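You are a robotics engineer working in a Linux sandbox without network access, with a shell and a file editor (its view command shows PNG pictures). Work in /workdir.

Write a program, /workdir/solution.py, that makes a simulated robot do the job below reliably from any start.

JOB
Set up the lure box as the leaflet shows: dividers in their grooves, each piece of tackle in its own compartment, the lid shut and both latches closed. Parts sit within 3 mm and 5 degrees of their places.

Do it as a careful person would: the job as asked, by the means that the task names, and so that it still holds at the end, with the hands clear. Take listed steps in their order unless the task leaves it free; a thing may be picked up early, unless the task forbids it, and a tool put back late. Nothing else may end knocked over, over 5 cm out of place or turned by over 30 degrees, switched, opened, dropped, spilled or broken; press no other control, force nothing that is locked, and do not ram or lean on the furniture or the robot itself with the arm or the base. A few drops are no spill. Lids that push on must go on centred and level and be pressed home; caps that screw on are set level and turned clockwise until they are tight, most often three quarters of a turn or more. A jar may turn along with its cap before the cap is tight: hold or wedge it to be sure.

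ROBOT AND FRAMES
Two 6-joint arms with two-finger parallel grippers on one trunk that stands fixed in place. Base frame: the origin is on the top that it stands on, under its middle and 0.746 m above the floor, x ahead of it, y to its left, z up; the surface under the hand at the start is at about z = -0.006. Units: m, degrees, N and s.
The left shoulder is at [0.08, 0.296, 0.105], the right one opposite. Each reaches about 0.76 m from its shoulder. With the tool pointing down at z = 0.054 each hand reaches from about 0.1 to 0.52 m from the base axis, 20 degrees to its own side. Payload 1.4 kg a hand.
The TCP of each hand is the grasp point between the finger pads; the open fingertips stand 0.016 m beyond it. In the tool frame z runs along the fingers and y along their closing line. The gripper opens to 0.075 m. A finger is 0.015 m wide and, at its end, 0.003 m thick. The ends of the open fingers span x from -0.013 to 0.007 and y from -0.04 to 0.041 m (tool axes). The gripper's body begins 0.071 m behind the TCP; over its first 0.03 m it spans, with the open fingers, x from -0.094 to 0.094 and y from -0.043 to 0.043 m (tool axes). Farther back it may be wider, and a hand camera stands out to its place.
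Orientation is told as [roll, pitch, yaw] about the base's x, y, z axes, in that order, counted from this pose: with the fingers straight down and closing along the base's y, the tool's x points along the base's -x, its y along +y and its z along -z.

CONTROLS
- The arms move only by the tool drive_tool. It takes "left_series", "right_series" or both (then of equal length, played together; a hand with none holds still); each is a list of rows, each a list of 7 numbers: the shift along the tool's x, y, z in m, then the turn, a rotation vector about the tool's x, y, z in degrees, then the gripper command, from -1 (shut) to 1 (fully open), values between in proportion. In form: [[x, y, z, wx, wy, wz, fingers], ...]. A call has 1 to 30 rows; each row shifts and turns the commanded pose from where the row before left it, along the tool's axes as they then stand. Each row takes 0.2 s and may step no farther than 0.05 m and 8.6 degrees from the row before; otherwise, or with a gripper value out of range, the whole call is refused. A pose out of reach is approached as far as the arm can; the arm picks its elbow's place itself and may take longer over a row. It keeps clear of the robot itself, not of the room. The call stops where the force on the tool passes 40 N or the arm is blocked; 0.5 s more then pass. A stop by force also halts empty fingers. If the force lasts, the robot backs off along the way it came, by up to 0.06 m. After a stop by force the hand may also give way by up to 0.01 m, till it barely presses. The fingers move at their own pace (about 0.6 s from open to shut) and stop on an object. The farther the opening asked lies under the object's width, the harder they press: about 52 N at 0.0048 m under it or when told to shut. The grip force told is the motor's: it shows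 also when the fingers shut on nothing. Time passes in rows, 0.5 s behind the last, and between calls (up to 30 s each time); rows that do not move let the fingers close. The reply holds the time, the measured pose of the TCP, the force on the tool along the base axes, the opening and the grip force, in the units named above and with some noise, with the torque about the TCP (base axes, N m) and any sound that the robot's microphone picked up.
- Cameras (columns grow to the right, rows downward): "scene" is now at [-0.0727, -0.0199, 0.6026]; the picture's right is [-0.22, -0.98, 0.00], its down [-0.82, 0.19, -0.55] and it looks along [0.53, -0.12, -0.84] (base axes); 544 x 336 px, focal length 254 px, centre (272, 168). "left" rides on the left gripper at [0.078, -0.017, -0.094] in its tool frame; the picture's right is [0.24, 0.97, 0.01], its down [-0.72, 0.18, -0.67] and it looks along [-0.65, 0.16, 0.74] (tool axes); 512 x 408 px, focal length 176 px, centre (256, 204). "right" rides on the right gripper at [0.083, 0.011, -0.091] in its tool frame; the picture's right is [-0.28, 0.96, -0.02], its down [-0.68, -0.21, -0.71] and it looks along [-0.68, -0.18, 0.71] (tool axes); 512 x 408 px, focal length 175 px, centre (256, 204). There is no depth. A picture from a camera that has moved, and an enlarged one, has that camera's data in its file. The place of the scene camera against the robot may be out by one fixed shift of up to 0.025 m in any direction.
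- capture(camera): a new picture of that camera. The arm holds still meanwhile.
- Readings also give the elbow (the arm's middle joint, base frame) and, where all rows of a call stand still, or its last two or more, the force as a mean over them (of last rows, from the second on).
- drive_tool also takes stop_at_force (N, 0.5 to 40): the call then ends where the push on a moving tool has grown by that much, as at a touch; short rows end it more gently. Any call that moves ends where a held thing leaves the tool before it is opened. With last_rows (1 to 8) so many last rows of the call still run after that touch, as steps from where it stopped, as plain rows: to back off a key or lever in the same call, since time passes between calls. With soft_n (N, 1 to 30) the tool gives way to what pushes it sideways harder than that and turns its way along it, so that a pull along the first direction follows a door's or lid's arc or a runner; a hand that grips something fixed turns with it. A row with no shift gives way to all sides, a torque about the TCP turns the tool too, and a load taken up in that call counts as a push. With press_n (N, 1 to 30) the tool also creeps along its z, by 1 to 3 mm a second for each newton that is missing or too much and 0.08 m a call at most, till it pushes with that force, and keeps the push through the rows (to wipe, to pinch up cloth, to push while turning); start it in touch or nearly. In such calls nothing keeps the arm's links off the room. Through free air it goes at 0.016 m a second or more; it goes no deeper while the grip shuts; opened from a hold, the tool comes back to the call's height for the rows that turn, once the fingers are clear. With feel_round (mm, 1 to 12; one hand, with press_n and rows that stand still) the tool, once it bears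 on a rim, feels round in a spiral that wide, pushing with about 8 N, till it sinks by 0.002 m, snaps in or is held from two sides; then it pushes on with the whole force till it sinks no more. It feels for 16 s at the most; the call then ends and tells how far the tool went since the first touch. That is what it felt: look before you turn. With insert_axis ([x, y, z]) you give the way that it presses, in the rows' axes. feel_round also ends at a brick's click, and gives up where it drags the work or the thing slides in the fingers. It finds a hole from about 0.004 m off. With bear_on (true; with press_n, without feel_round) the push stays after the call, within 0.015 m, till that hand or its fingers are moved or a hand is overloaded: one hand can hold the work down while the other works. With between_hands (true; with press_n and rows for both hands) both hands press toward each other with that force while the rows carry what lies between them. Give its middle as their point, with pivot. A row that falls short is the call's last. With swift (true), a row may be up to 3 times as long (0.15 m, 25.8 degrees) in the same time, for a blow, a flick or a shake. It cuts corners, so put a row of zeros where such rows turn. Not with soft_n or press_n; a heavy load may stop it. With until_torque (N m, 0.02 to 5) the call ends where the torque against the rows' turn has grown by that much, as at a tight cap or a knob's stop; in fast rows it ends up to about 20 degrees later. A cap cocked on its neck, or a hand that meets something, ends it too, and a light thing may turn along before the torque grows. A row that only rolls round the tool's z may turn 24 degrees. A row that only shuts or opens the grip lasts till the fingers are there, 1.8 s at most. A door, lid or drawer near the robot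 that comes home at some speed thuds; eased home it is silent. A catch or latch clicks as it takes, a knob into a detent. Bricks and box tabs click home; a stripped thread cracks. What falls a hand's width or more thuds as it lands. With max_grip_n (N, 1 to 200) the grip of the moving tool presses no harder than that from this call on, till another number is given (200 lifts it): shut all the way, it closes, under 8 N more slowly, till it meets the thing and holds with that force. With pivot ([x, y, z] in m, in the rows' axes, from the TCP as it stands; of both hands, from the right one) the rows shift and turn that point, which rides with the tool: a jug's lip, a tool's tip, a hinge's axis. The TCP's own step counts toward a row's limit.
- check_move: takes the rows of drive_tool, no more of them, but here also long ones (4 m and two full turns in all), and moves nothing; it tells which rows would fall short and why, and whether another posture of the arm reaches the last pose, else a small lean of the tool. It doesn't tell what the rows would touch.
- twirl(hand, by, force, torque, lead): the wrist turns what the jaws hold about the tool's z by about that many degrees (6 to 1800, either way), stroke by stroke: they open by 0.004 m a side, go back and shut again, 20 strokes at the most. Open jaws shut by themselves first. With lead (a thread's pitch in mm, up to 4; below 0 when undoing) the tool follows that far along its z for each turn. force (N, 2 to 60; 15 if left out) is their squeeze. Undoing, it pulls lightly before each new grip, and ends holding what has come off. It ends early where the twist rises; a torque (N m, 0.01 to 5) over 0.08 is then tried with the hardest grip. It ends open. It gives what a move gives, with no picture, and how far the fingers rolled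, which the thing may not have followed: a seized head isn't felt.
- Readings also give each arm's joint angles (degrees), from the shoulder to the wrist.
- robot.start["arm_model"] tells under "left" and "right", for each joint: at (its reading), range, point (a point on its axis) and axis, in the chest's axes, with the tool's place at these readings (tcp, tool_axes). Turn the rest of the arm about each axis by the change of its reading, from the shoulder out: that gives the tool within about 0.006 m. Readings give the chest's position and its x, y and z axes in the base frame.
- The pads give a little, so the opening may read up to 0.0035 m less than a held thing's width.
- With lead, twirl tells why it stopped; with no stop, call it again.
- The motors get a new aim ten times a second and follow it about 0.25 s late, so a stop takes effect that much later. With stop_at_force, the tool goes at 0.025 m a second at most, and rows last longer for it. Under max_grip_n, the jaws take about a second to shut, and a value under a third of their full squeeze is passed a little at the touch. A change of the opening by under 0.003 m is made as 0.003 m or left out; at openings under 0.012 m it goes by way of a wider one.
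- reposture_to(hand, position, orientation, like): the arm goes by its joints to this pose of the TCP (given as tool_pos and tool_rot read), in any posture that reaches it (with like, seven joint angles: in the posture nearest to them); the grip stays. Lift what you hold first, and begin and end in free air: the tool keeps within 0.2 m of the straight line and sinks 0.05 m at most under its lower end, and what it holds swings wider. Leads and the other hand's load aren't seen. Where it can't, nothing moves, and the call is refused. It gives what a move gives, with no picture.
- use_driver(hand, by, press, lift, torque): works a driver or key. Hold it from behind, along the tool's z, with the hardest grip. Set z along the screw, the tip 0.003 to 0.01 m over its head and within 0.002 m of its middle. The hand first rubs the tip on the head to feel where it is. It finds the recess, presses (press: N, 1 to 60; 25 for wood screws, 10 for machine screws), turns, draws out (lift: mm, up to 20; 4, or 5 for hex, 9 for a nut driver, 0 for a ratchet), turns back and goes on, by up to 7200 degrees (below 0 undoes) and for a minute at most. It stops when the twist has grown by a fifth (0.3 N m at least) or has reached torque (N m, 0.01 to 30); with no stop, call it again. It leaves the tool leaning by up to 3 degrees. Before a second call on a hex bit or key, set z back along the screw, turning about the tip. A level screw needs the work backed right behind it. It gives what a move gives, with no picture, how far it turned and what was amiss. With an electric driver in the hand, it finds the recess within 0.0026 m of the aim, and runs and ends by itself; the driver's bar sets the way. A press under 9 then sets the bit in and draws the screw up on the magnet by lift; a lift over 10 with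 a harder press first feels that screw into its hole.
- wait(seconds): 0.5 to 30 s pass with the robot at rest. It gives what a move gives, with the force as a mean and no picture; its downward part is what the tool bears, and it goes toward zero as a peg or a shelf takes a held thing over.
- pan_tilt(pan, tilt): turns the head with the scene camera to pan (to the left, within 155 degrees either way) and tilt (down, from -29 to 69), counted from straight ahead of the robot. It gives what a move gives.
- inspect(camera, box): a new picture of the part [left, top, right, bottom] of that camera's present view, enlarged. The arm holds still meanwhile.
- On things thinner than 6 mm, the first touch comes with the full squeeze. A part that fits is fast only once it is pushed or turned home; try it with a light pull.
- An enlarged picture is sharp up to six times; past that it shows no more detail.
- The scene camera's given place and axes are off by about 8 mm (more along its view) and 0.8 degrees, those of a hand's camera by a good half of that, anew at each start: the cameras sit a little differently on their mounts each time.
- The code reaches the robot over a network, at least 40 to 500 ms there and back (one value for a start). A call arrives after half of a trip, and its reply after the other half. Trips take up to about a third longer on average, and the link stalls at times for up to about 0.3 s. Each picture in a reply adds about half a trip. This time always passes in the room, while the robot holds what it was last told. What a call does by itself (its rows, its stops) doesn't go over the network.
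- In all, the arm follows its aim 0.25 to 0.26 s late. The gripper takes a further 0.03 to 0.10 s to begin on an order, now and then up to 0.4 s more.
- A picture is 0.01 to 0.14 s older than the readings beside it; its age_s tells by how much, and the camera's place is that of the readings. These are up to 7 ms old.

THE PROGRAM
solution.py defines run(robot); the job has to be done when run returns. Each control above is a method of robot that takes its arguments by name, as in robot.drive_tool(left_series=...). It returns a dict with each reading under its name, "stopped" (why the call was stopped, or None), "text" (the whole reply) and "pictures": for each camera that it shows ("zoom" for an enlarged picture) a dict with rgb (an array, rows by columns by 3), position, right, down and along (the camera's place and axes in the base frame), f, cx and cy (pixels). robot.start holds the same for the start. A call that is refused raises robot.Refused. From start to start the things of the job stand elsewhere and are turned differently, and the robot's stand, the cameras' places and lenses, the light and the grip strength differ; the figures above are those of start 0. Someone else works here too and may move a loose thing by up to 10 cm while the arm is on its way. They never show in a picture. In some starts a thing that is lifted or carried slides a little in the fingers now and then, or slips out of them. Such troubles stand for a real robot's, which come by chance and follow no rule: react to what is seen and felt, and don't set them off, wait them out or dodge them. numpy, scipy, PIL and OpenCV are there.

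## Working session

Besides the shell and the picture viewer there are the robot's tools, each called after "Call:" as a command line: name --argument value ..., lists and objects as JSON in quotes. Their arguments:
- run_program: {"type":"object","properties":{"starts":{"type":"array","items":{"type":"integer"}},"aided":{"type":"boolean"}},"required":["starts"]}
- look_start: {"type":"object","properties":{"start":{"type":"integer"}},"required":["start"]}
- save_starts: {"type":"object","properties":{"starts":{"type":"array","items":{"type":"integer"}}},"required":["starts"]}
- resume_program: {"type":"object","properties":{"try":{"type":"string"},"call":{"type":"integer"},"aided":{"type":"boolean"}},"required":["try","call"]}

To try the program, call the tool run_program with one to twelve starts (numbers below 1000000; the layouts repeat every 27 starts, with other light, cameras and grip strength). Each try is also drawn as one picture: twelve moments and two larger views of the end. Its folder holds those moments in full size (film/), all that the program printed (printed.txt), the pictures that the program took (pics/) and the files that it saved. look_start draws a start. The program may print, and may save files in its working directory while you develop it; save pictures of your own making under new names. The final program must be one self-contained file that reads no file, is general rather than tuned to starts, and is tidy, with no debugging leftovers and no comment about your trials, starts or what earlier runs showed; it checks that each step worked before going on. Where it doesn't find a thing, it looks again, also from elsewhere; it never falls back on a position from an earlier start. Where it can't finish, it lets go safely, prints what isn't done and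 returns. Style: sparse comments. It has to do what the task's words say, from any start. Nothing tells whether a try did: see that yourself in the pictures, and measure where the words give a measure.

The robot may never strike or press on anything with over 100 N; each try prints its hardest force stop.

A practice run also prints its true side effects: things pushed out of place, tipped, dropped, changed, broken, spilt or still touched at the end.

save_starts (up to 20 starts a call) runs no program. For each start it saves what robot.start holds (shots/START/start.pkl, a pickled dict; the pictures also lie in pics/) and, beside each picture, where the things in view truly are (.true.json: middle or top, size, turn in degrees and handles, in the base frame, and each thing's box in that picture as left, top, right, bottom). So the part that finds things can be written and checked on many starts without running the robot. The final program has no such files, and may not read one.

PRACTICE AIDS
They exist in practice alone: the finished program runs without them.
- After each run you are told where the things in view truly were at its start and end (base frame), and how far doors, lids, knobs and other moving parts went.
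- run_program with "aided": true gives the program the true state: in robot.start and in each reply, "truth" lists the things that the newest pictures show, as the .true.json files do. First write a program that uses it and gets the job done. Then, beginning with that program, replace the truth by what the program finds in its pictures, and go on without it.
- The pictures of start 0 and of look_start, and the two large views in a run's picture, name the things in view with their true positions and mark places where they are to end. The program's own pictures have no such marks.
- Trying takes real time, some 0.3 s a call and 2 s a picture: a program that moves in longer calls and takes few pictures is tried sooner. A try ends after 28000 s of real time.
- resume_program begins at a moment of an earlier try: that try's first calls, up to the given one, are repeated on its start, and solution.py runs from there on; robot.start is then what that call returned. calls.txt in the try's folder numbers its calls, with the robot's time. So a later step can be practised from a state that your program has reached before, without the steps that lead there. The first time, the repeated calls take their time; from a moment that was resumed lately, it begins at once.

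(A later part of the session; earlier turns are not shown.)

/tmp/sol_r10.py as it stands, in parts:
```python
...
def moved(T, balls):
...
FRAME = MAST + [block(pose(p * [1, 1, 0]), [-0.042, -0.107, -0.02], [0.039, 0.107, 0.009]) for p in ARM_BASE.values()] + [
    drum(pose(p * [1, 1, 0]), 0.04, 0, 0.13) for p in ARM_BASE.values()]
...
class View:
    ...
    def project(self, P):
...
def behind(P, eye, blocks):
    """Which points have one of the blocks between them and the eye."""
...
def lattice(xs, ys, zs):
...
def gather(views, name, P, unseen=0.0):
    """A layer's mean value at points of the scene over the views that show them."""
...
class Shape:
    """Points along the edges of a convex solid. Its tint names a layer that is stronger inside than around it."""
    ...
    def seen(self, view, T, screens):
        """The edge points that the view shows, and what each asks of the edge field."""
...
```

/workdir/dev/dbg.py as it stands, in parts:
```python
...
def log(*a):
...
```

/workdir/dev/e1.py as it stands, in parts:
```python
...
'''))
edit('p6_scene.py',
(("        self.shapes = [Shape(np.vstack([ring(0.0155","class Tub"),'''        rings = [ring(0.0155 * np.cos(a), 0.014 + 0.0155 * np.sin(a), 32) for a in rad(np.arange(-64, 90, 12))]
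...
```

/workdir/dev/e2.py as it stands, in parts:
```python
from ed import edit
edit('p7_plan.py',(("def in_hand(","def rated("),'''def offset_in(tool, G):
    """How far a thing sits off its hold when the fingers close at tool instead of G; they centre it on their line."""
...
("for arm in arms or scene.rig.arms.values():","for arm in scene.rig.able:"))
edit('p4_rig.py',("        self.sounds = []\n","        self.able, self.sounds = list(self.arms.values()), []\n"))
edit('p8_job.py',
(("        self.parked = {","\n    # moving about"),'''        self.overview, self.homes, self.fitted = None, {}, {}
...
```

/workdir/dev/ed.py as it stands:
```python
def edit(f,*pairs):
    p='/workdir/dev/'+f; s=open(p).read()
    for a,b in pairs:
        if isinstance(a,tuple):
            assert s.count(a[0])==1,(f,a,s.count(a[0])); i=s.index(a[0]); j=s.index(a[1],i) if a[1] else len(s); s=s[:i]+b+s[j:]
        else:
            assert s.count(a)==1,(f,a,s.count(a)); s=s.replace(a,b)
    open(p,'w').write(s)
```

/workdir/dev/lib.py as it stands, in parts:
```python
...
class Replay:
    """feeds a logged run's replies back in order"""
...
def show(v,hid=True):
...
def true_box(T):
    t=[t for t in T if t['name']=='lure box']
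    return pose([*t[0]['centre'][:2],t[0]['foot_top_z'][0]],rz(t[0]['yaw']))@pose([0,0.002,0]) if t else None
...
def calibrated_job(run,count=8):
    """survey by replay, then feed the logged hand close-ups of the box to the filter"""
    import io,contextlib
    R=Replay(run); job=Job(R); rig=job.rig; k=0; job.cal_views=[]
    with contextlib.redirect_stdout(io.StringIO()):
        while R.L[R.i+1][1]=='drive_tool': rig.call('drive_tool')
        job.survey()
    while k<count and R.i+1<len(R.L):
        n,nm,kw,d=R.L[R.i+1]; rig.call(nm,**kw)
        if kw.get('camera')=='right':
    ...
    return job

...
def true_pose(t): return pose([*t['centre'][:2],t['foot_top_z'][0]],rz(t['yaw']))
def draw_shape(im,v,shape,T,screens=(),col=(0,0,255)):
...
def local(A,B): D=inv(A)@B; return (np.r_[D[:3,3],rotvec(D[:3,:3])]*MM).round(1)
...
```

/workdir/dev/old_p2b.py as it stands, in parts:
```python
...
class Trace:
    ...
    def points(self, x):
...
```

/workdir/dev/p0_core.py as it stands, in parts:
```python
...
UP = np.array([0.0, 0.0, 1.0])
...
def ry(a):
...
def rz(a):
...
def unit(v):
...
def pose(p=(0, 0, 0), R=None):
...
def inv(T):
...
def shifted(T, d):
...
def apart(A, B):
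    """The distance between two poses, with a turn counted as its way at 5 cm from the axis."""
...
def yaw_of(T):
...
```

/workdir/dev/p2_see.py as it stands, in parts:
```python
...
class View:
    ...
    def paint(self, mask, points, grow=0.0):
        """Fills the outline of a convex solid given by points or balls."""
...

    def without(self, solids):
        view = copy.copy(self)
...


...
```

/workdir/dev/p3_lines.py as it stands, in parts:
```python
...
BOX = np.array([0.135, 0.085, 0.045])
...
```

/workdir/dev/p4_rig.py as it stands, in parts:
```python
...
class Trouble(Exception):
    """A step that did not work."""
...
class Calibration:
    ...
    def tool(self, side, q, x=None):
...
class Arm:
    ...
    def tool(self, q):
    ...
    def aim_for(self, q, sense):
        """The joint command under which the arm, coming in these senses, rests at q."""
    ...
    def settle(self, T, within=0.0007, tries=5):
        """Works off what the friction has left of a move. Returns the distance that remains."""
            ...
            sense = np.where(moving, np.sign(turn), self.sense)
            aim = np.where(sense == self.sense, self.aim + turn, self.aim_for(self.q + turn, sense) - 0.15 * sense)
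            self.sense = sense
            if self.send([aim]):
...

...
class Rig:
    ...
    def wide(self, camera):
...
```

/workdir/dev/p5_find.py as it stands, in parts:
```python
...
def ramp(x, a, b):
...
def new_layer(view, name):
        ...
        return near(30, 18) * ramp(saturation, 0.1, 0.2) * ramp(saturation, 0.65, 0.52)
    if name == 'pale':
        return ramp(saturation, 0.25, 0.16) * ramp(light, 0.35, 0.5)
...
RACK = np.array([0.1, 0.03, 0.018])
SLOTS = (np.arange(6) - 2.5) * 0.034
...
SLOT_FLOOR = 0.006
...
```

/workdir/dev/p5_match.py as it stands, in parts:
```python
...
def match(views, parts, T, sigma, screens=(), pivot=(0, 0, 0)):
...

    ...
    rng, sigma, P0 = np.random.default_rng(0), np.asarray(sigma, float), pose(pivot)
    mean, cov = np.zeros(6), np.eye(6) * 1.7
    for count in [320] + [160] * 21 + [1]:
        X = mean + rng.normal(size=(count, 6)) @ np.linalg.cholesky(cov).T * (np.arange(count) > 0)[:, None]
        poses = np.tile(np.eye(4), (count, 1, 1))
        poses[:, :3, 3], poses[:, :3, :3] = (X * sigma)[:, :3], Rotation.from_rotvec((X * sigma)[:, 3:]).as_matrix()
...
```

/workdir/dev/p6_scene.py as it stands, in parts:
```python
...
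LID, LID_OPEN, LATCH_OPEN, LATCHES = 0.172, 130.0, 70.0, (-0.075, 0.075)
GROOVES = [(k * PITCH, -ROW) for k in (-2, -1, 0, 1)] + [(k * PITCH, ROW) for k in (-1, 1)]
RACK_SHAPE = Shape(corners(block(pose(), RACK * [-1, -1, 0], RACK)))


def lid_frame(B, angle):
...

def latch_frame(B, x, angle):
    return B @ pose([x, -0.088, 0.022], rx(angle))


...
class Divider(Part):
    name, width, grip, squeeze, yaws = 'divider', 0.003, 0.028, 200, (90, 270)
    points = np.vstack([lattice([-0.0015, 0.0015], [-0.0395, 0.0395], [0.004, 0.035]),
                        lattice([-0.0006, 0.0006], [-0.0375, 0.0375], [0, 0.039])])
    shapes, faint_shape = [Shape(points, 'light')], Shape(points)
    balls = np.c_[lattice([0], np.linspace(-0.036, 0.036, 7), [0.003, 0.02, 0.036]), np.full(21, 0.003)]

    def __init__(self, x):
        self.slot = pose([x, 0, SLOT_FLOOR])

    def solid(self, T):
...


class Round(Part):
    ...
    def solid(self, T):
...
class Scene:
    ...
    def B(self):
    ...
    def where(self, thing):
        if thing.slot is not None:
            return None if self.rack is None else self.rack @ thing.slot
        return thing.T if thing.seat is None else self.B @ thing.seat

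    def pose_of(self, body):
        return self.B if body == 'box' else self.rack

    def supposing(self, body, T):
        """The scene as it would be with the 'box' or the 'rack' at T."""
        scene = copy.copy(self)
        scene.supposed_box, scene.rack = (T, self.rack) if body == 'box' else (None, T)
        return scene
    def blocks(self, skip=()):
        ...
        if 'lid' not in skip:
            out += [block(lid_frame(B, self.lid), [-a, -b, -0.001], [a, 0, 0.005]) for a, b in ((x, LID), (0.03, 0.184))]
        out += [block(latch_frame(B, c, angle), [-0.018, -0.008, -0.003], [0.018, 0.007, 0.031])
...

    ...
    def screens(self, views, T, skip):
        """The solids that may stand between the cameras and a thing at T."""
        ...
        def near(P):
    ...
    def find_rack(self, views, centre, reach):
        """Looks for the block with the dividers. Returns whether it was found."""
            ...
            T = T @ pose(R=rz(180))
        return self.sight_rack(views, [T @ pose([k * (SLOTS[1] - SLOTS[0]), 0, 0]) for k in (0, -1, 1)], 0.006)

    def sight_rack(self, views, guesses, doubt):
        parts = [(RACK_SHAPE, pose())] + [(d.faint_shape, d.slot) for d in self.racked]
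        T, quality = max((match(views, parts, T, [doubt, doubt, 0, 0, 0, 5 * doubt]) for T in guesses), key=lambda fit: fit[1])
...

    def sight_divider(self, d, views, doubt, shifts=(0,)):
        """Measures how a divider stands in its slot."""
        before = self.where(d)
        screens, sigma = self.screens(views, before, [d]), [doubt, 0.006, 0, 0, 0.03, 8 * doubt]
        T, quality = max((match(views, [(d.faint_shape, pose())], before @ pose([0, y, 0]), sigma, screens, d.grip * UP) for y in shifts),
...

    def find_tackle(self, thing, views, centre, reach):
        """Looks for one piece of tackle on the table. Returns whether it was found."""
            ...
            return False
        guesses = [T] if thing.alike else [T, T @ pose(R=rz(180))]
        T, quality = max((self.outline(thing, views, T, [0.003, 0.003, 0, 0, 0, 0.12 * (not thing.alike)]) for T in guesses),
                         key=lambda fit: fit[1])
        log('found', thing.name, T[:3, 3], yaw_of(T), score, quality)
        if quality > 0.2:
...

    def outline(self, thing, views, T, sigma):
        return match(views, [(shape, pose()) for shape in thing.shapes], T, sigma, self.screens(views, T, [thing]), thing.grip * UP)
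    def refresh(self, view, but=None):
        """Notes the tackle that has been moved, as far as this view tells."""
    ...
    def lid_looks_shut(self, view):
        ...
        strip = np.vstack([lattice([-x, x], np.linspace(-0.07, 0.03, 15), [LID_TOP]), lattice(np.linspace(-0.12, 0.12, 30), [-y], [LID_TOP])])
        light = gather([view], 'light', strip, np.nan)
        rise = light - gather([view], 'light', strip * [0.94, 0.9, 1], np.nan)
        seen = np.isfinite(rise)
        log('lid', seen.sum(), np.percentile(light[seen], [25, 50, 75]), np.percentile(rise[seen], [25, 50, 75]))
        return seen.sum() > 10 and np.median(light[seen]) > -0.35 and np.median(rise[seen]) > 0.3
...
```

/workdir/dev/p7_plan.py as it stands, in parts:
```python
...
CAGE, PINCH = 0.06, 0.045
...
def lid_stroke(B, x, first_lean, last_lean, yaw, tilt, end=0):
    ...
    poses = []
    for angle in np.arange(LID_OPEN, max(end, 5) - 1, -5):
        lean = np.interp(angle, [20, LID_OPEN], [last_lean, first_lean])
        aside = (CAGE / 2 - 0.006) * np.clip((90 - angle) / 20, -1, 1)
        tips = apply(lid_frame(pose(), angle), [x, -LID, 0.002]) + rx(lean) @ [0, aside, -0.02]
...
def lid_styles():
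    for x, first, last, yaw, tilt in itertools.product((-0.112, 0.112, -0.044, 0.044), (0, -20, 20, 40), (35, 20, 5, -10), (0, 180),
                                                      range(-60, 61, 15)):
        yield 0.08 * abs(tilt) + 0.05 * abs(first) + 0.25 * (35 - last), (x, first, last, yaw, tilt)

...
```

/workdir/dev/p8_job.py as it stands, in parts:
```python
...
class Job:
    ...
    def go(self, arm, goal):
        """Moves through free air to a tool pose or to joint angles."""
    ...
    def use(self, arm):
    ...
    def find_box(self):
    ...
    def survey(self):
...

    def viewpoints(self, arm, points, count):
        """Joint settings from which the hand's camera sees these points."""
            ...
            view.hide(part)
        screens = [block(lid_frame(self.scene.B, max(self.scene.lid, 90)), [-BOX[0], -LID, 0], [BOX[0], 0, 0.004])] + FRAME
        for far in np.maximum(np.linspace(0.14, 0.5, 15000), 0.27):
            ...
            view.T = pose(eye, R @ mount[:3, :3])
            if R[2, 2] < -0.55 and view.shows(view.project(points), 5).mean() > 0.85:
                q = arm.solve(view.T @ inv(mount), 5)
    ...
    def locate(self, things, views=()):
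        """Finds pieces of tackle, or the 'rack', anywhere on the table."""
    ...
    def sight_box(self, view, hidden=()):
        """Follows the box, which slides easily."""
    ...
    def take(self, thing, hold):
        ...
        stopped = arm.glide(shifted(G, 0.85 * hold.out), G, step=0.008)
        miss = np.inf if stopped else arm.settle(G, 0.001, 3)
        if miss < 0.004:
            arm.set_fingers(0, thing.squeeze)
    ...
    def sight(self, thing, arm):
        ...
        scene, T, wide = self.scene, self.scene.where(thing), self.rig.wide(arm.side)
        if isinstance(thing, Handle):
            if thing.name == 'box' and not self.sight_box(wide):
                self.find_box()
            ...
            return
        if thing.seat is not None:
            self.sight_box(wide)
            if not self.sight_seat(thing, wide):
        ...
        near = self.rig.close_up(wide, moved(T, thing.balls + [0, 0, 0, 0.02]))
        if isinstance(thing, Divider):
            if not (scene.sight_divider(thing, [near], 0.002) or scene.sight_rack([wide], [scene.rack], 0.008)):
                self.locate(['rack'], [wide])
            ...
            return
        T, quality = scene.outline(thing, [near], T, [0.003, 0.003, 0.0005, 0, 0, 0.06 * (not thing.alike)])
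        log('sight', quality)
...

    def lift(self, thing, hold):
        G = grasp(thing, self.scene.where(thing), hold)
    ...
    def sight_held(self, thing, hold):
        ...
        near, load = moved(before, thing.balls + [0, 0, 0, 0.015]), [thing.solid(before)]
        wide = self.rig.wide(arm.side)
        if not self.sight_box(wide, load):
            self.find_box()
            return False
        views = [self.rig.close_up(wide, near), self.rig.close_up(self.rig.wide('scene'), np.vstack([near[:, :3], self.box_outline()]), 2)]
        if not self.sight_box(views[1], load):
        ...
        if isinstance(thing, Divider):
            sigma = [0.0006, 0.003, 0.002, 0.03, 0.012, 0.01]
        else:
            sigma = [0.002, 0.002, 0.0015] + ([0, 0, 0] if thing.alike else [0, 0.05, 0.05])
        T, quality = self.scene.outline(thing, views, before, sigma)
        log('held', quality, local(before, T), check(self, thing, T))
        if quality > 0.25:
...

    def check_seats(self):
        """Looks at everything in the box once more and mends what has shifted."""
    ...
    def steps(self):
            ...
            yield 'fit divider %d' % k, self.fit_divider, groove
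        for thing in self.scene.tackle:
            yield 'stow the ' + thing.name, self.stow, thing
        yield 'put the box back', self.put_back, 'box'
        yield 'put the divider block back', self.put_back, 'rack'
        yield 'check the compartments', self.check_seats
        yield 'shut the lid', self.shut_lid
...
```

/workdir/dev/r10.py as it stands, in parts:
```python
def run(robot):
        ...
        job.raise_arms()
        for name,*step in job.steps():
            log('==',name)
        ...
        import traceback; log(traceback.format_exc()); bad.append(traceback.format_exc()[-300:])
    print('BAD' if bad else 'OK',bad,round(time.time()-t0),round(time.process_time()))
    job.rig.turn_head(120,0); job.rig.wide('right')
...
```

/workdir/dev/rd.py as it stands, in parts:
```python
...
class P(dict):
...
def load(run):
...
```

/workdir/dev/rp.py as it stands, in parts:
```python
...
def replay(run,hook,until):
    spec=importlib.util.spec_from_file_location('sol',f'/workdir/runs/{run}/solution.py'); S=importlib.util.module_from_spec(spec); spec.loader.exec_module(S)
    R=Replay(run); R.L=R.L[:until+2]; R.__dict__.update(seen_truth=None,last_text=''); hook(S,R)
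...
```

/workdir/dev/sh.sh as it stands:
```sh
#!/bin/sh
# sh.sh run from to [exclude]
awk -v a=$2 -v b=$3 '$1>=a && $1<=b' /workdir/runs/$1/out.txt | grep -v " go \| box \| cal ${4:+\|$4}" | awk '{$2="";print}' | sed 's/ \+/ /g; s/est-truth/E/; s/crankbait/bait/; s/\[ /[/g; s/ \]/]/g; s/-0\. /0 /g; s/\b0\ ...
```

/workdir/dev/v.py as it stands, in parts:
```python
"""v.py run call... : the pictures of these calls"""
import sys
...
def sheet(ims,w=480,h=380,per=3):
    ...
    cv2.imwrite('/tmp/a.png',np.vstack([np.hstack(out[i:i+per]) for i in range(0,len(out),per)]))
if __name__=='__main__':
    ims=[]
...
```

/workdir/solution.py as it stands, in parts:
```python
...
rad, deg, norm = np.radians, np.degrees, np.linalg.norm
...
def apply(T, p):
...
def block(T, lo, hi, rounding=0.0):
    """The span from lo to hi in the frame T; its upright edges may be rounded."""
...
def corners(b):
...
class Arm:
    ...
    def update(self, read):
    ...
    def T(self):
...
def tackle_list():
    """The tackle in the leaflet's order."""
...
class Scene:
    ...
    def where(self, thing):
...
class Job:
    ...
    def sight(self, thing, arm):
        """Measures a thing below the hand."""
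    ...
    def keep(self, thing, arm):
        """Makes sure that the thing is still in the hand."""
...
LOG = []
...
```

View /tmp/a.png

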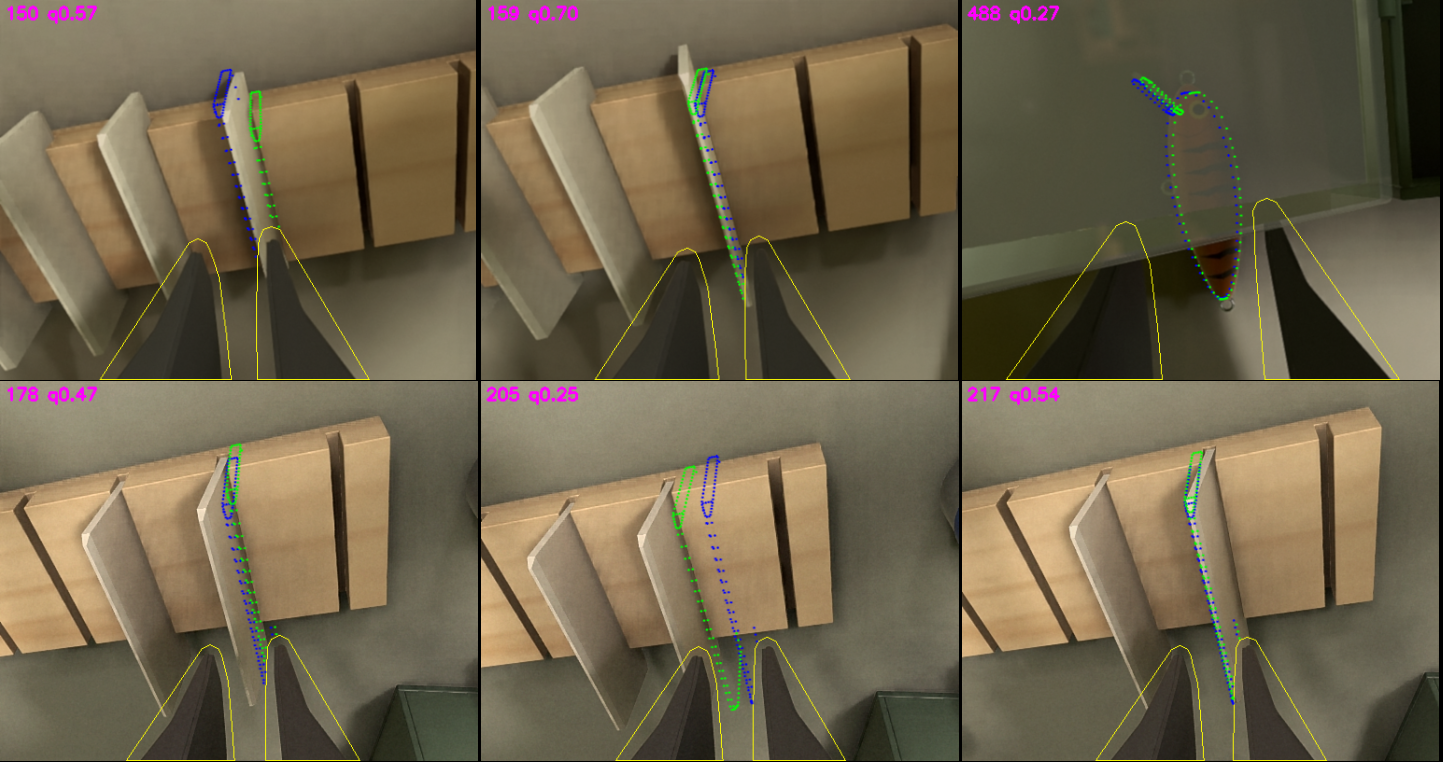

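```bash
cd /workdir/dev; cat > snap.py <<'EOF'
"""snap.py run... : replays runs with their own code, pickles the Job at the entry of chosen methods.
snaps(run, method) then yields (call, job, args) made of the PRESENT code, wired to the logged replies."""
import sys,io,types,pickle,importlib.util,contextlib
import lib
from lib import *
METHODS='sight sight_held stow locate check_seats shut_lid close_latch recover keep survey fit_divider look_into'.split()
class Pk(pickle.Pickler):
    def persistent_id(s,o):
        if isinstance(o,(types.FunctionType,Replay,types.GeneratorType,itertools.chain)) or type(o).__name__ in('View','Shape'): return 'x'
        if isinstance(o,np.ndarray) and o.size>1e5: return 'x'
class Un(pickle.Unpickler):
    def persistent_load(s,i): return None
    def find_class(s,m,n): return getattr(lib,n) if m=='sol' else super().find_class(m,n)
class Truthful(Replay):
    last_text=''
    @property
    def seen_truth(s):
        now=[]; k=s.i
        while k>0 and not(now and s.L[k][1]=='drive_tool'): now+=(s.L[k][3].get('truth') or [])*bool(s.L[k][3].get('pictures')); k-=1
        return dict(now=now,**{'box':t for t in now if t['name']=='lure box'})
def make(run,until=1100):
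    spec=importlib.util.spec_from_file_location('sol',f'/workdir/runs/{run}/solution.py'); S=importlib.util.module_from_spec(spec); sys.modules['sol']=S; spec.loader.exec_module(S)
    R=Replay(run); R.L=R.L[:until]; R.__dict__.update(seen_truth=None,last_text=''); out=[]
    for m in METHODS:
        def new(self,*a,m=m,old=getattr(S.Job,m,None)):
            f=io.BytesIO(); Pk(f).dump((self,a)); out.append((m,R.i,f.getvalue()))
            for e in R.L[1:max(1,R.i-30)]:
                for p in e[3].get('pictures',{}).values(): p.pop('rgb',0)
            return old(self,*a)
        setattr(S.Job,m,new)
    try:
        with contextlib.redirect_stdout(io.StringIO()): S.run(R)
    except Replay.End: pass
    pickle.dump(out,open(f'/workdir/runs/{run}/snaps.pkl','wb')); print(run,R.i,len(R.L),len(out))
def snaps(run,method,lo=0,hi=1e9):
    if not os.path.exists(f'/workdir/runs/{run}/snaps.pkl'): make(run)
    R=Truthful(run); fresh={t.name:t for t in tackle_list()}
    for m,i,b in pickle.load(open(f'/workdir/runs/{run}/snaps.pkl','rb')):
        if m==method and lo<=i<=hi:
            job,a=Un(io.BytesIO(b)).load(); R.i=i; job.rig.robot=R; job.rig.lenses=dict(R.start['pictures'])
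            for t in job.scene.tackle: t.__dict__.update(fresh[t.name].__dict__)
            yield i,job,a
def watch(ims,keep=lambda:True):
    """draws every outline fit into ims"""
    old=lib.match
    def match(views,parts,T,sigma,screens=(),pivot=(0,0,0)):
        T1,q=old(views,parts,T,sigma,screens,pivot)
        for v in views if keep() else []:
            im=show(v)
            for s,at in parts: draw_shape(im,v,s,T@at,screens,(255,0,0)); draw_shape(im,v,s,T1@at,screens,(0,255,0))
            cv2.putText(im,'q%.2f'%q,(5,20),0,.6,(255,0,255),2); ims.append(im)
        return T1,q
    lib.match=match
if __name__=='__main__':
    from multiprocessing import Pool
    with Pool(2,maxtasksperchild=1) as P: P.map(make,sys.argv[1:],1)
EOF
time OMP_NUM_THREADS=1 python3 snap.py 029_start110 029_start114 029_start116 029_start118 028_start108 028_start119
cat > e3.py <<'EOF'
from ed import edit
edit('p2_see.py',("    def without(self, solids):",'''    def cropped(self, balls):
        """The part of the view around these balls."""
        left, top, w, h = cv2.boundingRect(self.paint(np.zeros_like(self.hidden), balls))
        part, view = np.s_[top:top + h + 8, left:left + w + 8], copy.copy(self)
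        view.rgb, view.grey, view.logs, view.hidden = (image[part].copy() for image in (self.rgb, self.grey, self.logs, self.hidden))
        view.c, view.size, view.layers = self.c - [left, top], np.array(view.grey.shape[::-1]), {}
        return view

    def without(self, solids):'''))
edit('p5_match.py',("""    mean, cov = np.zeros(6), np.eye(6) * 1.7
""","""    mean, cov = np.zeros(6), np.eye(6) * 1.7
    span = np.vstack([corners(block(T @ at, s.points.min(0), s.points.max(0))) for s, at in parts])
    views = [view.cropped(np.c_[span, np.full(len(span), 0.012 + 3 * sigma[:3].max())]) for view in views]
"""))
EOF
python3 e3.py
cat > d1.py <<'EOF'
from snap import *
from v import sheet
import re
for run in '029_start110 029_start114 029_start116 029_start118 028_start108 028_start119'.split():
    o=[]
    for i,job,(t,arm) in snaps(run,'sight'):
        if isinstance(t,Divider) and t.slot is not None:
            sc=job.scene; sc.refresh=lambda *a,**k:0; Q=[]; LOG[:]=[Q.append]
            try: job.sight(t,arm)
            except (Trouble,Replay.End): o.append('%d FAIL'%i); continue
            TT=job.rig.robot.seen_truth; T=sc.where(t); c=apply(T,[0,0,.0195]); tr=min((x for x in TT['now'] if x['name']=='divider'),key=lambda x:norm(x['centre']-c))
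            e=(c-tr['centre'])@T[:3,:3]*1e3; o.append('%d:%.0f,%.0f t%d %s'%(i,e[0],e[1],tr['tilt'],Q[-1].split()[-1] if Q else ''))
    print(run[-3:],' | '.join(o))
EOF
python3 d1.py
```

```text
029_start114 663 664 152
029_start116 793 794 146
029_start110 1101 1100 192
028_start108 390 391 88
029_start118 727 728 150
028_start119 1003 1004 157
110 50:-1,2 t3  | 76:-0,1 t3  | 148:7,-5 t3  | 157:3,-4 t8  | 187:-2,-10 t7  | 227:2,3 t7  | 266:3,3 t7 0.493
114 51:6,-0 t3  | 76:8,-2 t4  | 105:-1,-0 t0  | 133:12,8 t7  | 176:-2,-4 t8  | 185:-2,-4 t8  | 194:-2,-4 t8  | 203:-1,-4 t8 0.442 | 212:8,2 t8 0.484 | 215:7,0 t8  | 243:-2,-4 t0 
116 50:3,-1 t3  | 79:5,-8 t3  | 106:8,-8 t7  | 137:4,-2 t0  | 167:-2,-7 t4  | 194:-0,2 t7 
118 51:1,-1 t3  | 96:3,-3 t4  | 143:0,2 t5  | 169:2,2 t0  | 172:1,2 t0  | 200:3,-2 t0  | 209:1,2 t0  | 255:1,2 t0 
108 49:1,3 t3  | 78:-3,8 t3  | 108:7,2 t7  | 136:2,7 t7  | 184:0,2 t0  | 253:-1,6 t3 
119 106:-1,2 t3  | 133:-1,-0 t3  | 162:-1,6 t4  | 189:-1,10 t2  | 216:2,-1 t7  | 242:2,1 t7 
real	3m48.998s
user	6m29.599s
sys	0m8.562s
```

```bash
cd /workdir/dev; cat > e4.py <<'EOF'
from ed import edit
edit('p5_find.py',("    if name == 'pale':","""    if name == 'plastic':
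        return 1 - near(30, 25) * ramp(saturation, 0.15, 0.35)
    if name == 'pale':"""))
edit('p6_scene.py',("name, width, grip, squeeze, yaws = 'divider', 0.003, 0.028, 200, (90, 270)","name, width, slack, grip, squeeze, yaws = 'divider', 0.003, 0.02, 0.028, 200, (90, 270)"),
("shapes, faint_shape = [Shape(points, 'light')], Shape(points)","shapes, rack_shapes = [Shape(points, 'light')], [Shape(points, 'plastic'), Shape(points[points[:, 2] > 0.03], 'light')]"),
("[(d.faint_shape, d.slot) for d in self.racked]","[(d.rack_shapes[0], d.slot) for d in self.racked]"),
(("        screens, sigma = self.screens(views, before, [d])","    def find_tackle"),'''        parts, screens, pivot = [(shape, pose()) for shape in d.rack_shapes], self.screens(views, before, [d]), 0.006 * UP
        guesses = [before @ pose(pivot + [0, y, 0], ry(lean)) @ pose(-pivot) for y in shifts for lean in leans]
        T, quality = max((match(views, parts, T, [doubt, 0.006, 0, 0, 0.08 / len(leans), 8 * doubt], screens, pivot) for T in guesses),
                         key=lambda fit: fit[1])
        log('slot', local(before, T), quality)
        if quality > 0.22:
            d.slot = inv(self.rack) @ pose(apply(T, pivot) - pivot, rz(yaw_of(T)))
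        return quality > 0.22

'''),
("shifts=(0,)):","shifts=(0,), leans=(0,)):"))
edit('p8_job.py',("scene.sight_divider(thing, [near], 0.002)","scene.sight_divider(thing, [near], 0.002, leans=(-6, 0, 6))"))
EOF
python3 e4.py; cat > d1.py <<'EOF'
from snap import *
from v import sheet
ims=[]; fits=[]; old=lib.match
def match(views,parts,T,sigma,screens=(),pivot=(0,0,0)):
    T1,q=old(views,parts,T,sigma,screens,pivot); fits.append((q,views[0],parts,T1,screens)); return T1,q
lib.match=match
for run in '029_start110 029_start114 029_start116 029_start118 028_start108 028_start119'.split():
    for i,job,(t,arm) in snaps(run,'sight'):
        if isinstance(t,Divider) and t.slot is not None and not(run[-3:]=='114' and 180<i<213):
            sc=job.scene; sc.refresh=lambda *a,**k:0; fits.clear()
            try: job.sight(t,arm)
            except (Trouble,Replay.End): print(run,i,'FAIL')
            q,v,parts,T,scr=max(fits[:3],key=lambda f:f[0]); v=v.cropped(moved(T,t.balls+[0,0,0,.008])); im=show(v,False)
            for p in v.project(apply(T,parts[0][0].seen(v,T,scr)[0])): cv2.circle(im,tuple(np.round(p).astype(int)),2,(0,160,0),-1)
            cv2.putText(im,'%s.%d %.2f'%(run[-2:],i,q),(2,20),0,.7,(255,0,0),2); ims.append(im)
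sheet(ims,140,230,10)
EOF
python3 d1.py
```

```text
(no output)
```

View /tmp/a.png

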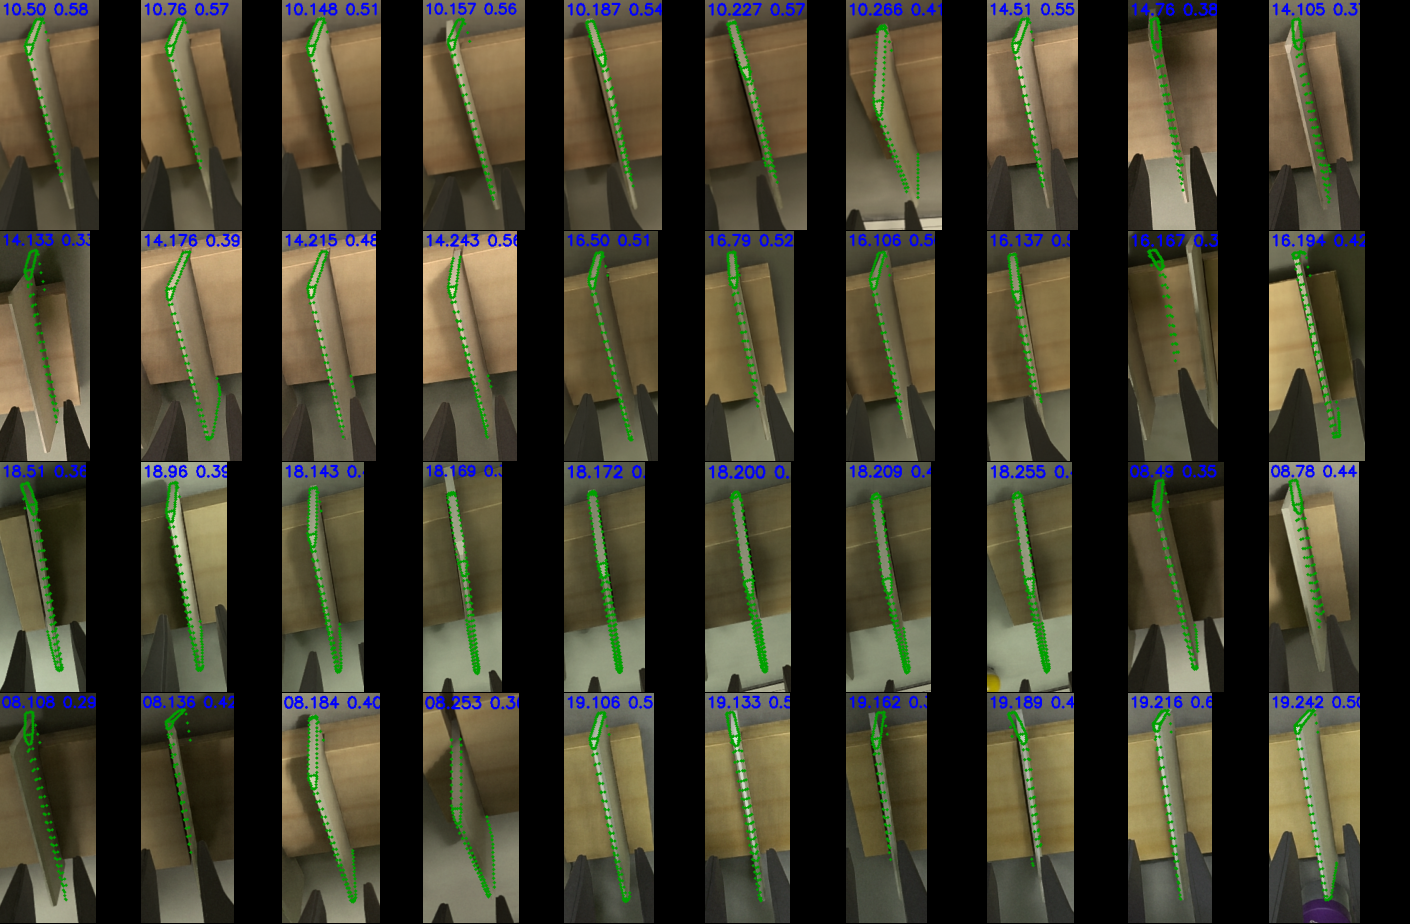

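```bash
cd /workdir/dev; cat > e5.py <<'EOF'
from ed import edit
edit('p6_scene.py',
("shapes, rack_shapes = [Shape(points, 'light')], [Shape(points, 'plastic'), Shape(points[points[:, 2] > 0.03], 'light')]","shapes, racked_shape = [Shape(points, 'light')], Shape(points)"),
("RACK_SHAPE = Shape(corners(block(pose(), RACK * [-1, -1, 0], RACK)))\n","""SLOT_SHAPE = Shape(corners(block(pose([0, 0, RACK[2]]), [-0.0022, -RACK[1], -0.0001], [0.0022, RACK[1], 0])))
RACK_PARTS = [(Shape(corners(block(pose(), RACK * [-1, -1, 0], RACK)), 'wood'), pose())] + [(SLOT_SHAPE, pose([x, 0, 0])) for x in SLOTS]
"""),
(("        return self.sight_rack(views, [T @ pose(","    def find_tackle"),'''        return self.sight_rack(views, [T @ pose([k * (SLOTS[1] - SLOTS[0]), 0, 0]) for k in (0, -1, 1)]) and self.sight_rack(views)

    def sight_rack(self, views, guesses=None):
        """Measures the block, and how the dividers stand in its slots."""
        guesses = [T @ pose([x, 0, 0]) for T in guesses or [self.rack] for x in (0, -0.005, 0.005)]
        T, quality = max((match(views, RACK_PARTS, T, [0.004, 0.006, 0, 0, 0, 0.03], [d.solid(T @ d.slot) for d in self.racked])
                          for T in guesses), key=lambda fit: fit[1])
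        log('rack', T[:3, 3], yaw_of(T), quality)
        if quality > 0.2:
            self.rack = T
            for d in self.racked:
                self.sight_slot(d, views)
        return quality > 0.2

    def sight_slot(self, d, views):
        before, pivot = self.where(d), 0.006 * UP
        edge_on = max(abs(unit(apply(inv(before), view.T[:3, 3]))[0]) for view in views) < 0.2
        if edge_on and d.measured:
            return
        screens, starts = self.screens(views, before, [d]), itertools.product([0] if d.measured else [0, -0.016, 0.016], [-4, 4])
        T, quality = max((match(views, [(d.racked_shape, pose())], before @ pose(pivot + [0, y, 0], ry(lean)) @ pose(-pivot),
                                [0.0005, 0.006, 0.0005, 0, 0.05, 0.006], screens, pivot) for y, lean in starts), key=lambda fit: fit[1])
        if quality > 0.25:
            d.slot, d.measured = d.slot @ pose([0, (inv(before) @ T)[1, 3], 0]), not edge_on

'''),
("        self.slot = pose([x, 0, SLOT_FLOOR])","        self.slot, self.measured = pose([x, 0, SLOT_FLOOR]), False"))
edit('p5_find.py',("""    if name == 'plastic':
        return 1 - near(30, 25) * ramp(saturation, 0.15, 0.35)
""",""))
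edit('p8_job.py',(("        if isinstance(thing, Handle):\n            if thing.name == 'box'","        if thing.seat is not None:\n            self.sight_box"),'''        if thing.slot is not None:
            scene.refresh(wide)
            if not scene.sight_rack([wide]):
                self.locate(['rack'], [wide])
                raise Trouble('the dividers are not where they were')
            return
        if isinstance(thing, Handle):
            if not self.sight_box(wide):
                self.find_box()
            return
'''),
(("        if isinstance(thing, Divider):\n            if not (scene.sight_divider","        T, quality = scene.outline(thing, [near], T,"),""))
EOF
python3 e5.py; cat > d1.py <<'EOF'
from snap import *
from v import sheet
import time
Divider.measured=False; ims=[]
for run in '029_start110 029_start114 029_start116 029_start118 028_start108 028_start119'.split():
    o=[]; mem={}; t0=time.time()
    def report(job,i,Q):
        sc=job.scene; TT=job.rig.robot.seen_truth; blk=[x for x in TT['now'] if x['name']=='divider block']; es=[]
        for k,d in enumerate(sc.dividers):
            if d.slot is not None:
                mem[k]=d.slot,d.measured
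                if blk:
                    c=apply(sc.where(d),[0,0,.0195])-sc.rack[:3,3]+true_pose(blk[0])[:3,3]; tr=min((x for x in TT['now'] if x['name']=='divider'),key=lambda x:norm(x['centre']-c))
                    if norm(tr['centre']-c)<.025: es.append('%.0f'%((c-tr['centre'])@sc.rack[:3,1]*1e3))
        o.append('%d q%s %s[%s]'%(i,[q for q in Q if q.startswith('rack')][-1].split()[-1][1:4],local(true_pose(blk[0]),sc.rack)[:2].round().astype(int).tolist() if blk else '',' '.join(es)))
    for i,job,a in snaps(run,'survey'):
        Q=[]; LOG[:]=[Q.append]; job.locate=lambda th,vs:job.scene.find_rack(vs,job.scene.B[:3,3],.65)
        try: job.survey(); report(job,i,Q)
        except Exception as e: o.append(repr(e)[:50])
    for i,job,(t,arm) in snaps(run,'sight'):
        if isinstance(t,Divider) and t.slot is not None and not(run[-3:]=='114' and 180<i<213):
            sc=job.scene; Q=[]; LOG[:]=[Q.append]
            for k,d in enumerate(sc.dividers):
                if d.slot is not None: d.slot,d.measured=mem.get(k,(pose([SLOTS[k],0,SLOT_FLOOR]),False))
            v=job.rig.wide(arm.side); sc.sight_rack([v]); report(job,i,Q)
            v=v.cropped(np.c_[corners(block(sc.rack,[-.1,-.04,0],[.1,.04,.045])),np.full(8,.003)]); im=show(v,False)
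            for s,at in RACK_PARTS: draw_shape(im,v,s,sc.rack@at,[d.solid(sc.where(d)) for d in sc.racked],(0,255,0))
            cv2.putText(im,'%s.%d'%(run[-2:],i),(2,14),0,.5,(255,0,0),2); ims.append(im)
    print(run[-3:],' | '.join(o).replace('-0','0'),round(time.time()-t0))
sheet(ims[::2],300,170,5)
EOF
python3 d1.py
```

```text
110 2 q.47 [] | 50 q.38 [0, -2][1 2 1 1 -9 -10] | 76 q.51 [-1, -2][2 1 1 0 -10] | 148 q.43 [-2, -1][1 1 1 1] | 157 q.46 [-1, -3][2 1 1 1] | 187 q.41 [-2, -2][1 1 0] | 227 q.42 [-3, -2][1 1] | 266 q.48 [-2, -2][3] 14
114 2 q.47 [] | 51 q.41 [6, 0][0 -1 0 1 0 1] | 76 q.49 [5, 0][1 0 1 1 1] | 105 q.50 [5, 0][1 -1 0 -1] | 133 q.49 [4, 0][0 0 0] | 176 q.52 [5, 0][0 0] | 215 q.52 [5, 1][0 -1] | 243 q.52 [4, 1][-1] 13
116 2 q.51 [] | 50 q.47 [-3, 2][0 1 1 1 1 1] | 79 q.58 [-5, 2][0 0 0 0 1] | 106 q.51 [-4, 1][0 -1 0 1] | 137 q.49 [-4, 2][0 -1 0] | 167 q.54 [-4, 1][-1 -1] | 194 q.61 [-4, 2][-1] 13
118 2 q.53 [] | 51 q.50 [-1, 1][0 -1 -1 -1 0 0] | 96 q.41 [-2, 3][1 0 -1 -1 0] | 143 q.48 [-1, 0][1 0 0 1] | 169 q.47 [-2, -1][1 1 0] | 172 q.51 [-2, -1][1 1 0] | 200 q.51 [-3, 1][0 0] | 209 q.46 [0, -2][0 1] | 255 q.50 [-1, -1][1] 15
108 End('call 29: logged drive_tool, asked check_move' | 49 q.38 [5, 4][0 -13 -1 -1 0 0] | 78 q.49 [1, 2][0 0 0 1 0] | 108 q.49 [0, 4][-1 0 0 1] | 136 q.50 [0, 3][0 0 0] | 184 q.48 [0, 1][1 2] | 253 q.49 [0, 4][2] 8
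119 2 q.52 [1, 1][-1 -1 -1 0 1 0] | 106 q.44 [0, 2][0 -1 0 1 1 1] | 133 q.50 [-1, 0][0 0 0 0 0] | 162 q.52 [-2, 0][0 0 0 0] | 189 q.55 [-1, 0][1 1 0] | 216 q.53 [0, 0][0 0] | 242 q.55 [0, 0][0] 15
```

View /tmp/a.png

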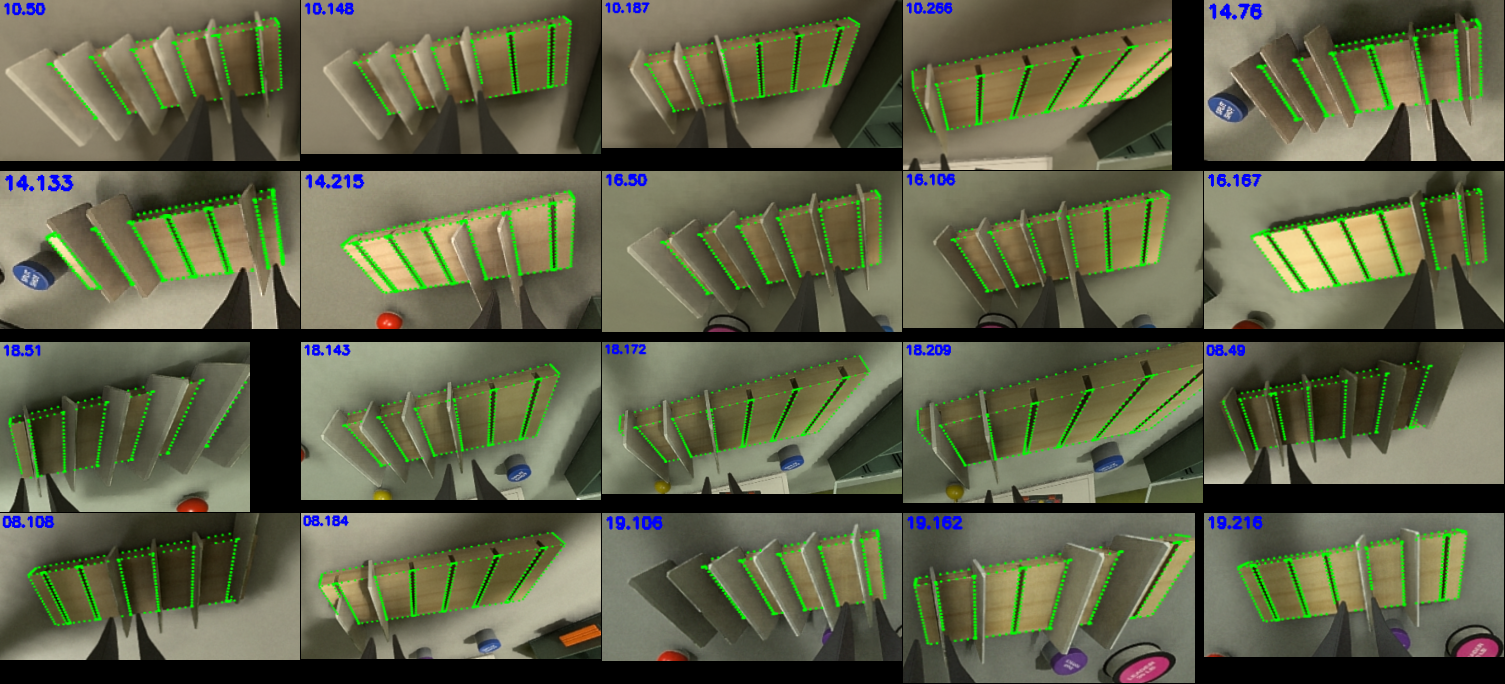

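```bash
cd /workdir/dev; cat > e6.py <<'EOF'
from ed import edit
edit('p6_scene.py',
("""        edge_on = max(abs(unit(apply(inv(before), view.T[:3, 3]))[0]) for view in views) < 0.2
        if edge_on and d.measured:
""","""        slant = max(abs(unit(apply(inv(before), view.T[:3, 3]))[0]) for view in views)
        if d.measured and not 0.15 < slant < 0.6:
"""),
("not edge_on\n","slant > 0.15\n"),
("light = gather([view], 'light', strip, np.nan)","light = gather([view], 'light', apply(self.B, strip), np.nan)"),
("gather([view], 'light', strip * [0.94, 0.9, 1], np.nan)","gather([view], 'light', apply(self.B, strip * [0.94, 0.9, 1]), np.nan)"),
("np.percentile(light[seen], [25, 50, 75]), np.percentile(rise[seen], [25, 50, 75]))","np.percentile(np.r_[light[seen], 0], [25, 50, 75]), np.percentile(np.r_[rise[seen], 0], [25, 50, 75]))"),
("def latch_frame(B, x, angle):",'''def lid_block(B, angle):
    return block(lid_frame(B, angle), [-BOX[0], -LID, -0.001], [BOX[0], 0, 0.005])


def latch_frame(B, x, angle):'''),
("out += [block(lid_frame(B, self.lid), [-a, -b, -0.001], [a, 0, 0.005]) for a, b in ((x, LID), (0.03, 0.184))]","out += [lid_block(B, self.lid), block(lid_frame(B, self.lid), [-0.03, -0.184, -0.001], [0.03, 0, 0.005])]"))
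edit('p4_rig.py',("""            aim = np.where(sense == self.sense, self.aim + turn, self.aim_for(self.q + turn, sense) - 0.15 * sense)
""","""            usual = self.aim_for(self.q + turn, sense)
            aim = np.where(sense == self.sense, np.clip(self.aim + turn, usual - 0.7, usual + 0.7), usual - 0.15 * sense)
"""))
edit('p7_plan.py',
("for angle in np.arange(LID_OPEN, max(end, 5) - 1, -5):","for angle in np.arange(LID_OPEN + 4, end, -5):"),
("aside = (CAGE / 2 - 0.006) *","aside = (CAGE / 2 - 0.002) *"),
("(0, -20, 20, 40), (35, 20, 5, -10)","(-20, -35, -5, 10), (35, 20, 5, -10)"),
("0.05 * abs(first) +","0.08 * abs(first + 20) +"))
edit('p8_job.py',
("screens = [block(lid_frame(self.scene.B, max(self.scene.lid, 90)), [-BOX[0], -LID, 0], [BOX[0], 0, 0.004])] + FRAME","screens = [lid_block(self.scene.B, self.scene.lid)] * (self.scene.lid > 0) + FRAME"),
("def viewpoints(self, arm, points, count):","def viewpoints(self, arm, points, count, share=0.85):"),
(".mean() > 0.85:",".mean() >= share:"),
("miss = np.inf if stopped else arm.settle(G, 0.001, 3)\n        if miss < 0.004:","miss = np.inf if stopped or apart(arm.T, G) > 0.009 else arm.settle(G, 0.001, 3)\n        if miss < 0.005:"),
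(("        T, quality = scene.outline(thing, [near], T, [0.003, 0.003, 0.0005","    def lift("),'''        seen, quality = scene.fit_on_table(thing, [near], T)
        veiled = behind(T[None, :3, 3], near.T[:3, 3], [lid_block(scene.B, scene.lid)])[0]
        log('sight', quality, veiled)
        if quality > (0.2 if veiled else 0.35) and (thing.alike or veiled):
            thing.T = seen
        elif not (scene.find_tackle(thing, [near], T[:3, 3], 0.04) or scene.find_tackle(thing, [wide], T[:3, 3], 0.15)):
            self.locate([thing])
            raise Trouble('the %s is not where it was' % thing.name)

'''),
("""            sigma = [0.0006, 0.003, 0.002, 0.03, 0.012, 0.01]
        else:
            sigma = [0.002, 0.002, 0.0015] + ([0, 0, 0] if thing.alike else [0, 0.05, 0.05])
        T, quality = self.scene.outline(thing, views, before, sigma)
""","""            sigma = [0.0006, 0.004, 0.002, 0.03, 0.012, 0.01]
        else:
            sigma = [0.002, 0.002, 0.0015] + ([0, 0, 0] if thing.alike else [0, 0.05, 0.05])
        T, quality = self.scene.outline(thing, views, before, sigma)
"""),
(("    def check_seats(self):","        wide = self.rig.wide(arm.side)\n        if not self.sight_box(wide):\n            self.find_box()\n            return False\n        for thing"),'''    def check_seats(self, things):
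        """Looks at these things in the box once more, from above, and mends what has shifted."""
        scene, arm = self.scene, self.arms['right']
        self.use(arm)
        points = apply(scene.B, lattice(np.linspace(-0.13, 0.13, 6), [-0.07, 0, 0.07], [0.025]))
        self.go(arm, min(self.viewpoints(arm, points, 40, 1.0) or [arm.q],
                         key=lambda q: norm((arm.tool(q) @ self.known.mount[arm.side])[:3, 3] - scene.B[:3, 3] - 0.27 * UP)))
'''),
("""        for thing in self.scene.tackle:
            yield 'stow""","""        yield 'check the dividers', self.check_seats, self.scene.dividers
        for thing in self.scene.tackle:
            yield 'stow"""),
("yield 'check the compartments', self.check_seats","yield 'check the tackle', self.check_seats, self.scene.tackle"))
edit('p6_scene.py',(("        guesses = [T] if thing.alike else","        log('found'"),"        T, quality = self.fit_on_table(thing, views, T)\n"),
("    def outline(self",'''    def fit_on_table(self, thing, views, T):
        guesses, sigma = [T] if thing.alike else [T, T @ pose(R=rz(180))], [0.003, 0.003, 0.0003, 0, 0, 0.12 * (not thing.alike)]
        return max((self.outline(thing, views, T, sigma) for T in guesses), key=lambda fit: fit[1])

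    def outline(self'''))
EOF
python3 e6.py; sed "s/for name,\*step in job.steps():/for name,*step in [s for s in job.steps() if s[0].split()[0] in('find','shut','close')]:/; s/tries=9/tries=6/" r10.py > r11.py; sed -i "s/round(time.process_time()))/round(time.process_time()),__import__('resource').getrusage(0).ru_maxrss\/\/1000)/" r10.py r11.py; ./mk.sh r11; cat h3.py | head -20
```

```text
import sys,time; sys.path.insert(0,'/workdir/dev')
from lib import *
f=lambda S:('%4.1f %s %s'%(S[0].merit,S[0].arm.side[0],','.join(map(str,S[0].style[-4 if len(S[0].style)>4 else 1:]))) if S else 'NONE').ljust(22)
for n in (110,111,113,121,132,133):
    job=fake_job(n); sc=job.scene; t0=time.time()
    for t in sc.tackle+sc.dividers: t.T=None
    o=[f(strokes(sc,lid_stroke,lid_styles(),CAGE,['lid',*LATCHES]))]; t1=time.time(); sc.lid=0
    for x in LATCHES:
        o+=[f(strokes(sc,latch_stroke,latch_styles(x,(25,15,5,-5),range(0,-181,-30)),0,['lid',x])),f(strokes(sc,pinch_stroke,latch_styles(x,(12,7,2),(0,180)),PINCH,['lid',x]))]
    print(n,*o,round(t1-t0,1),round(time.time()-t1,1),flush=True)
```

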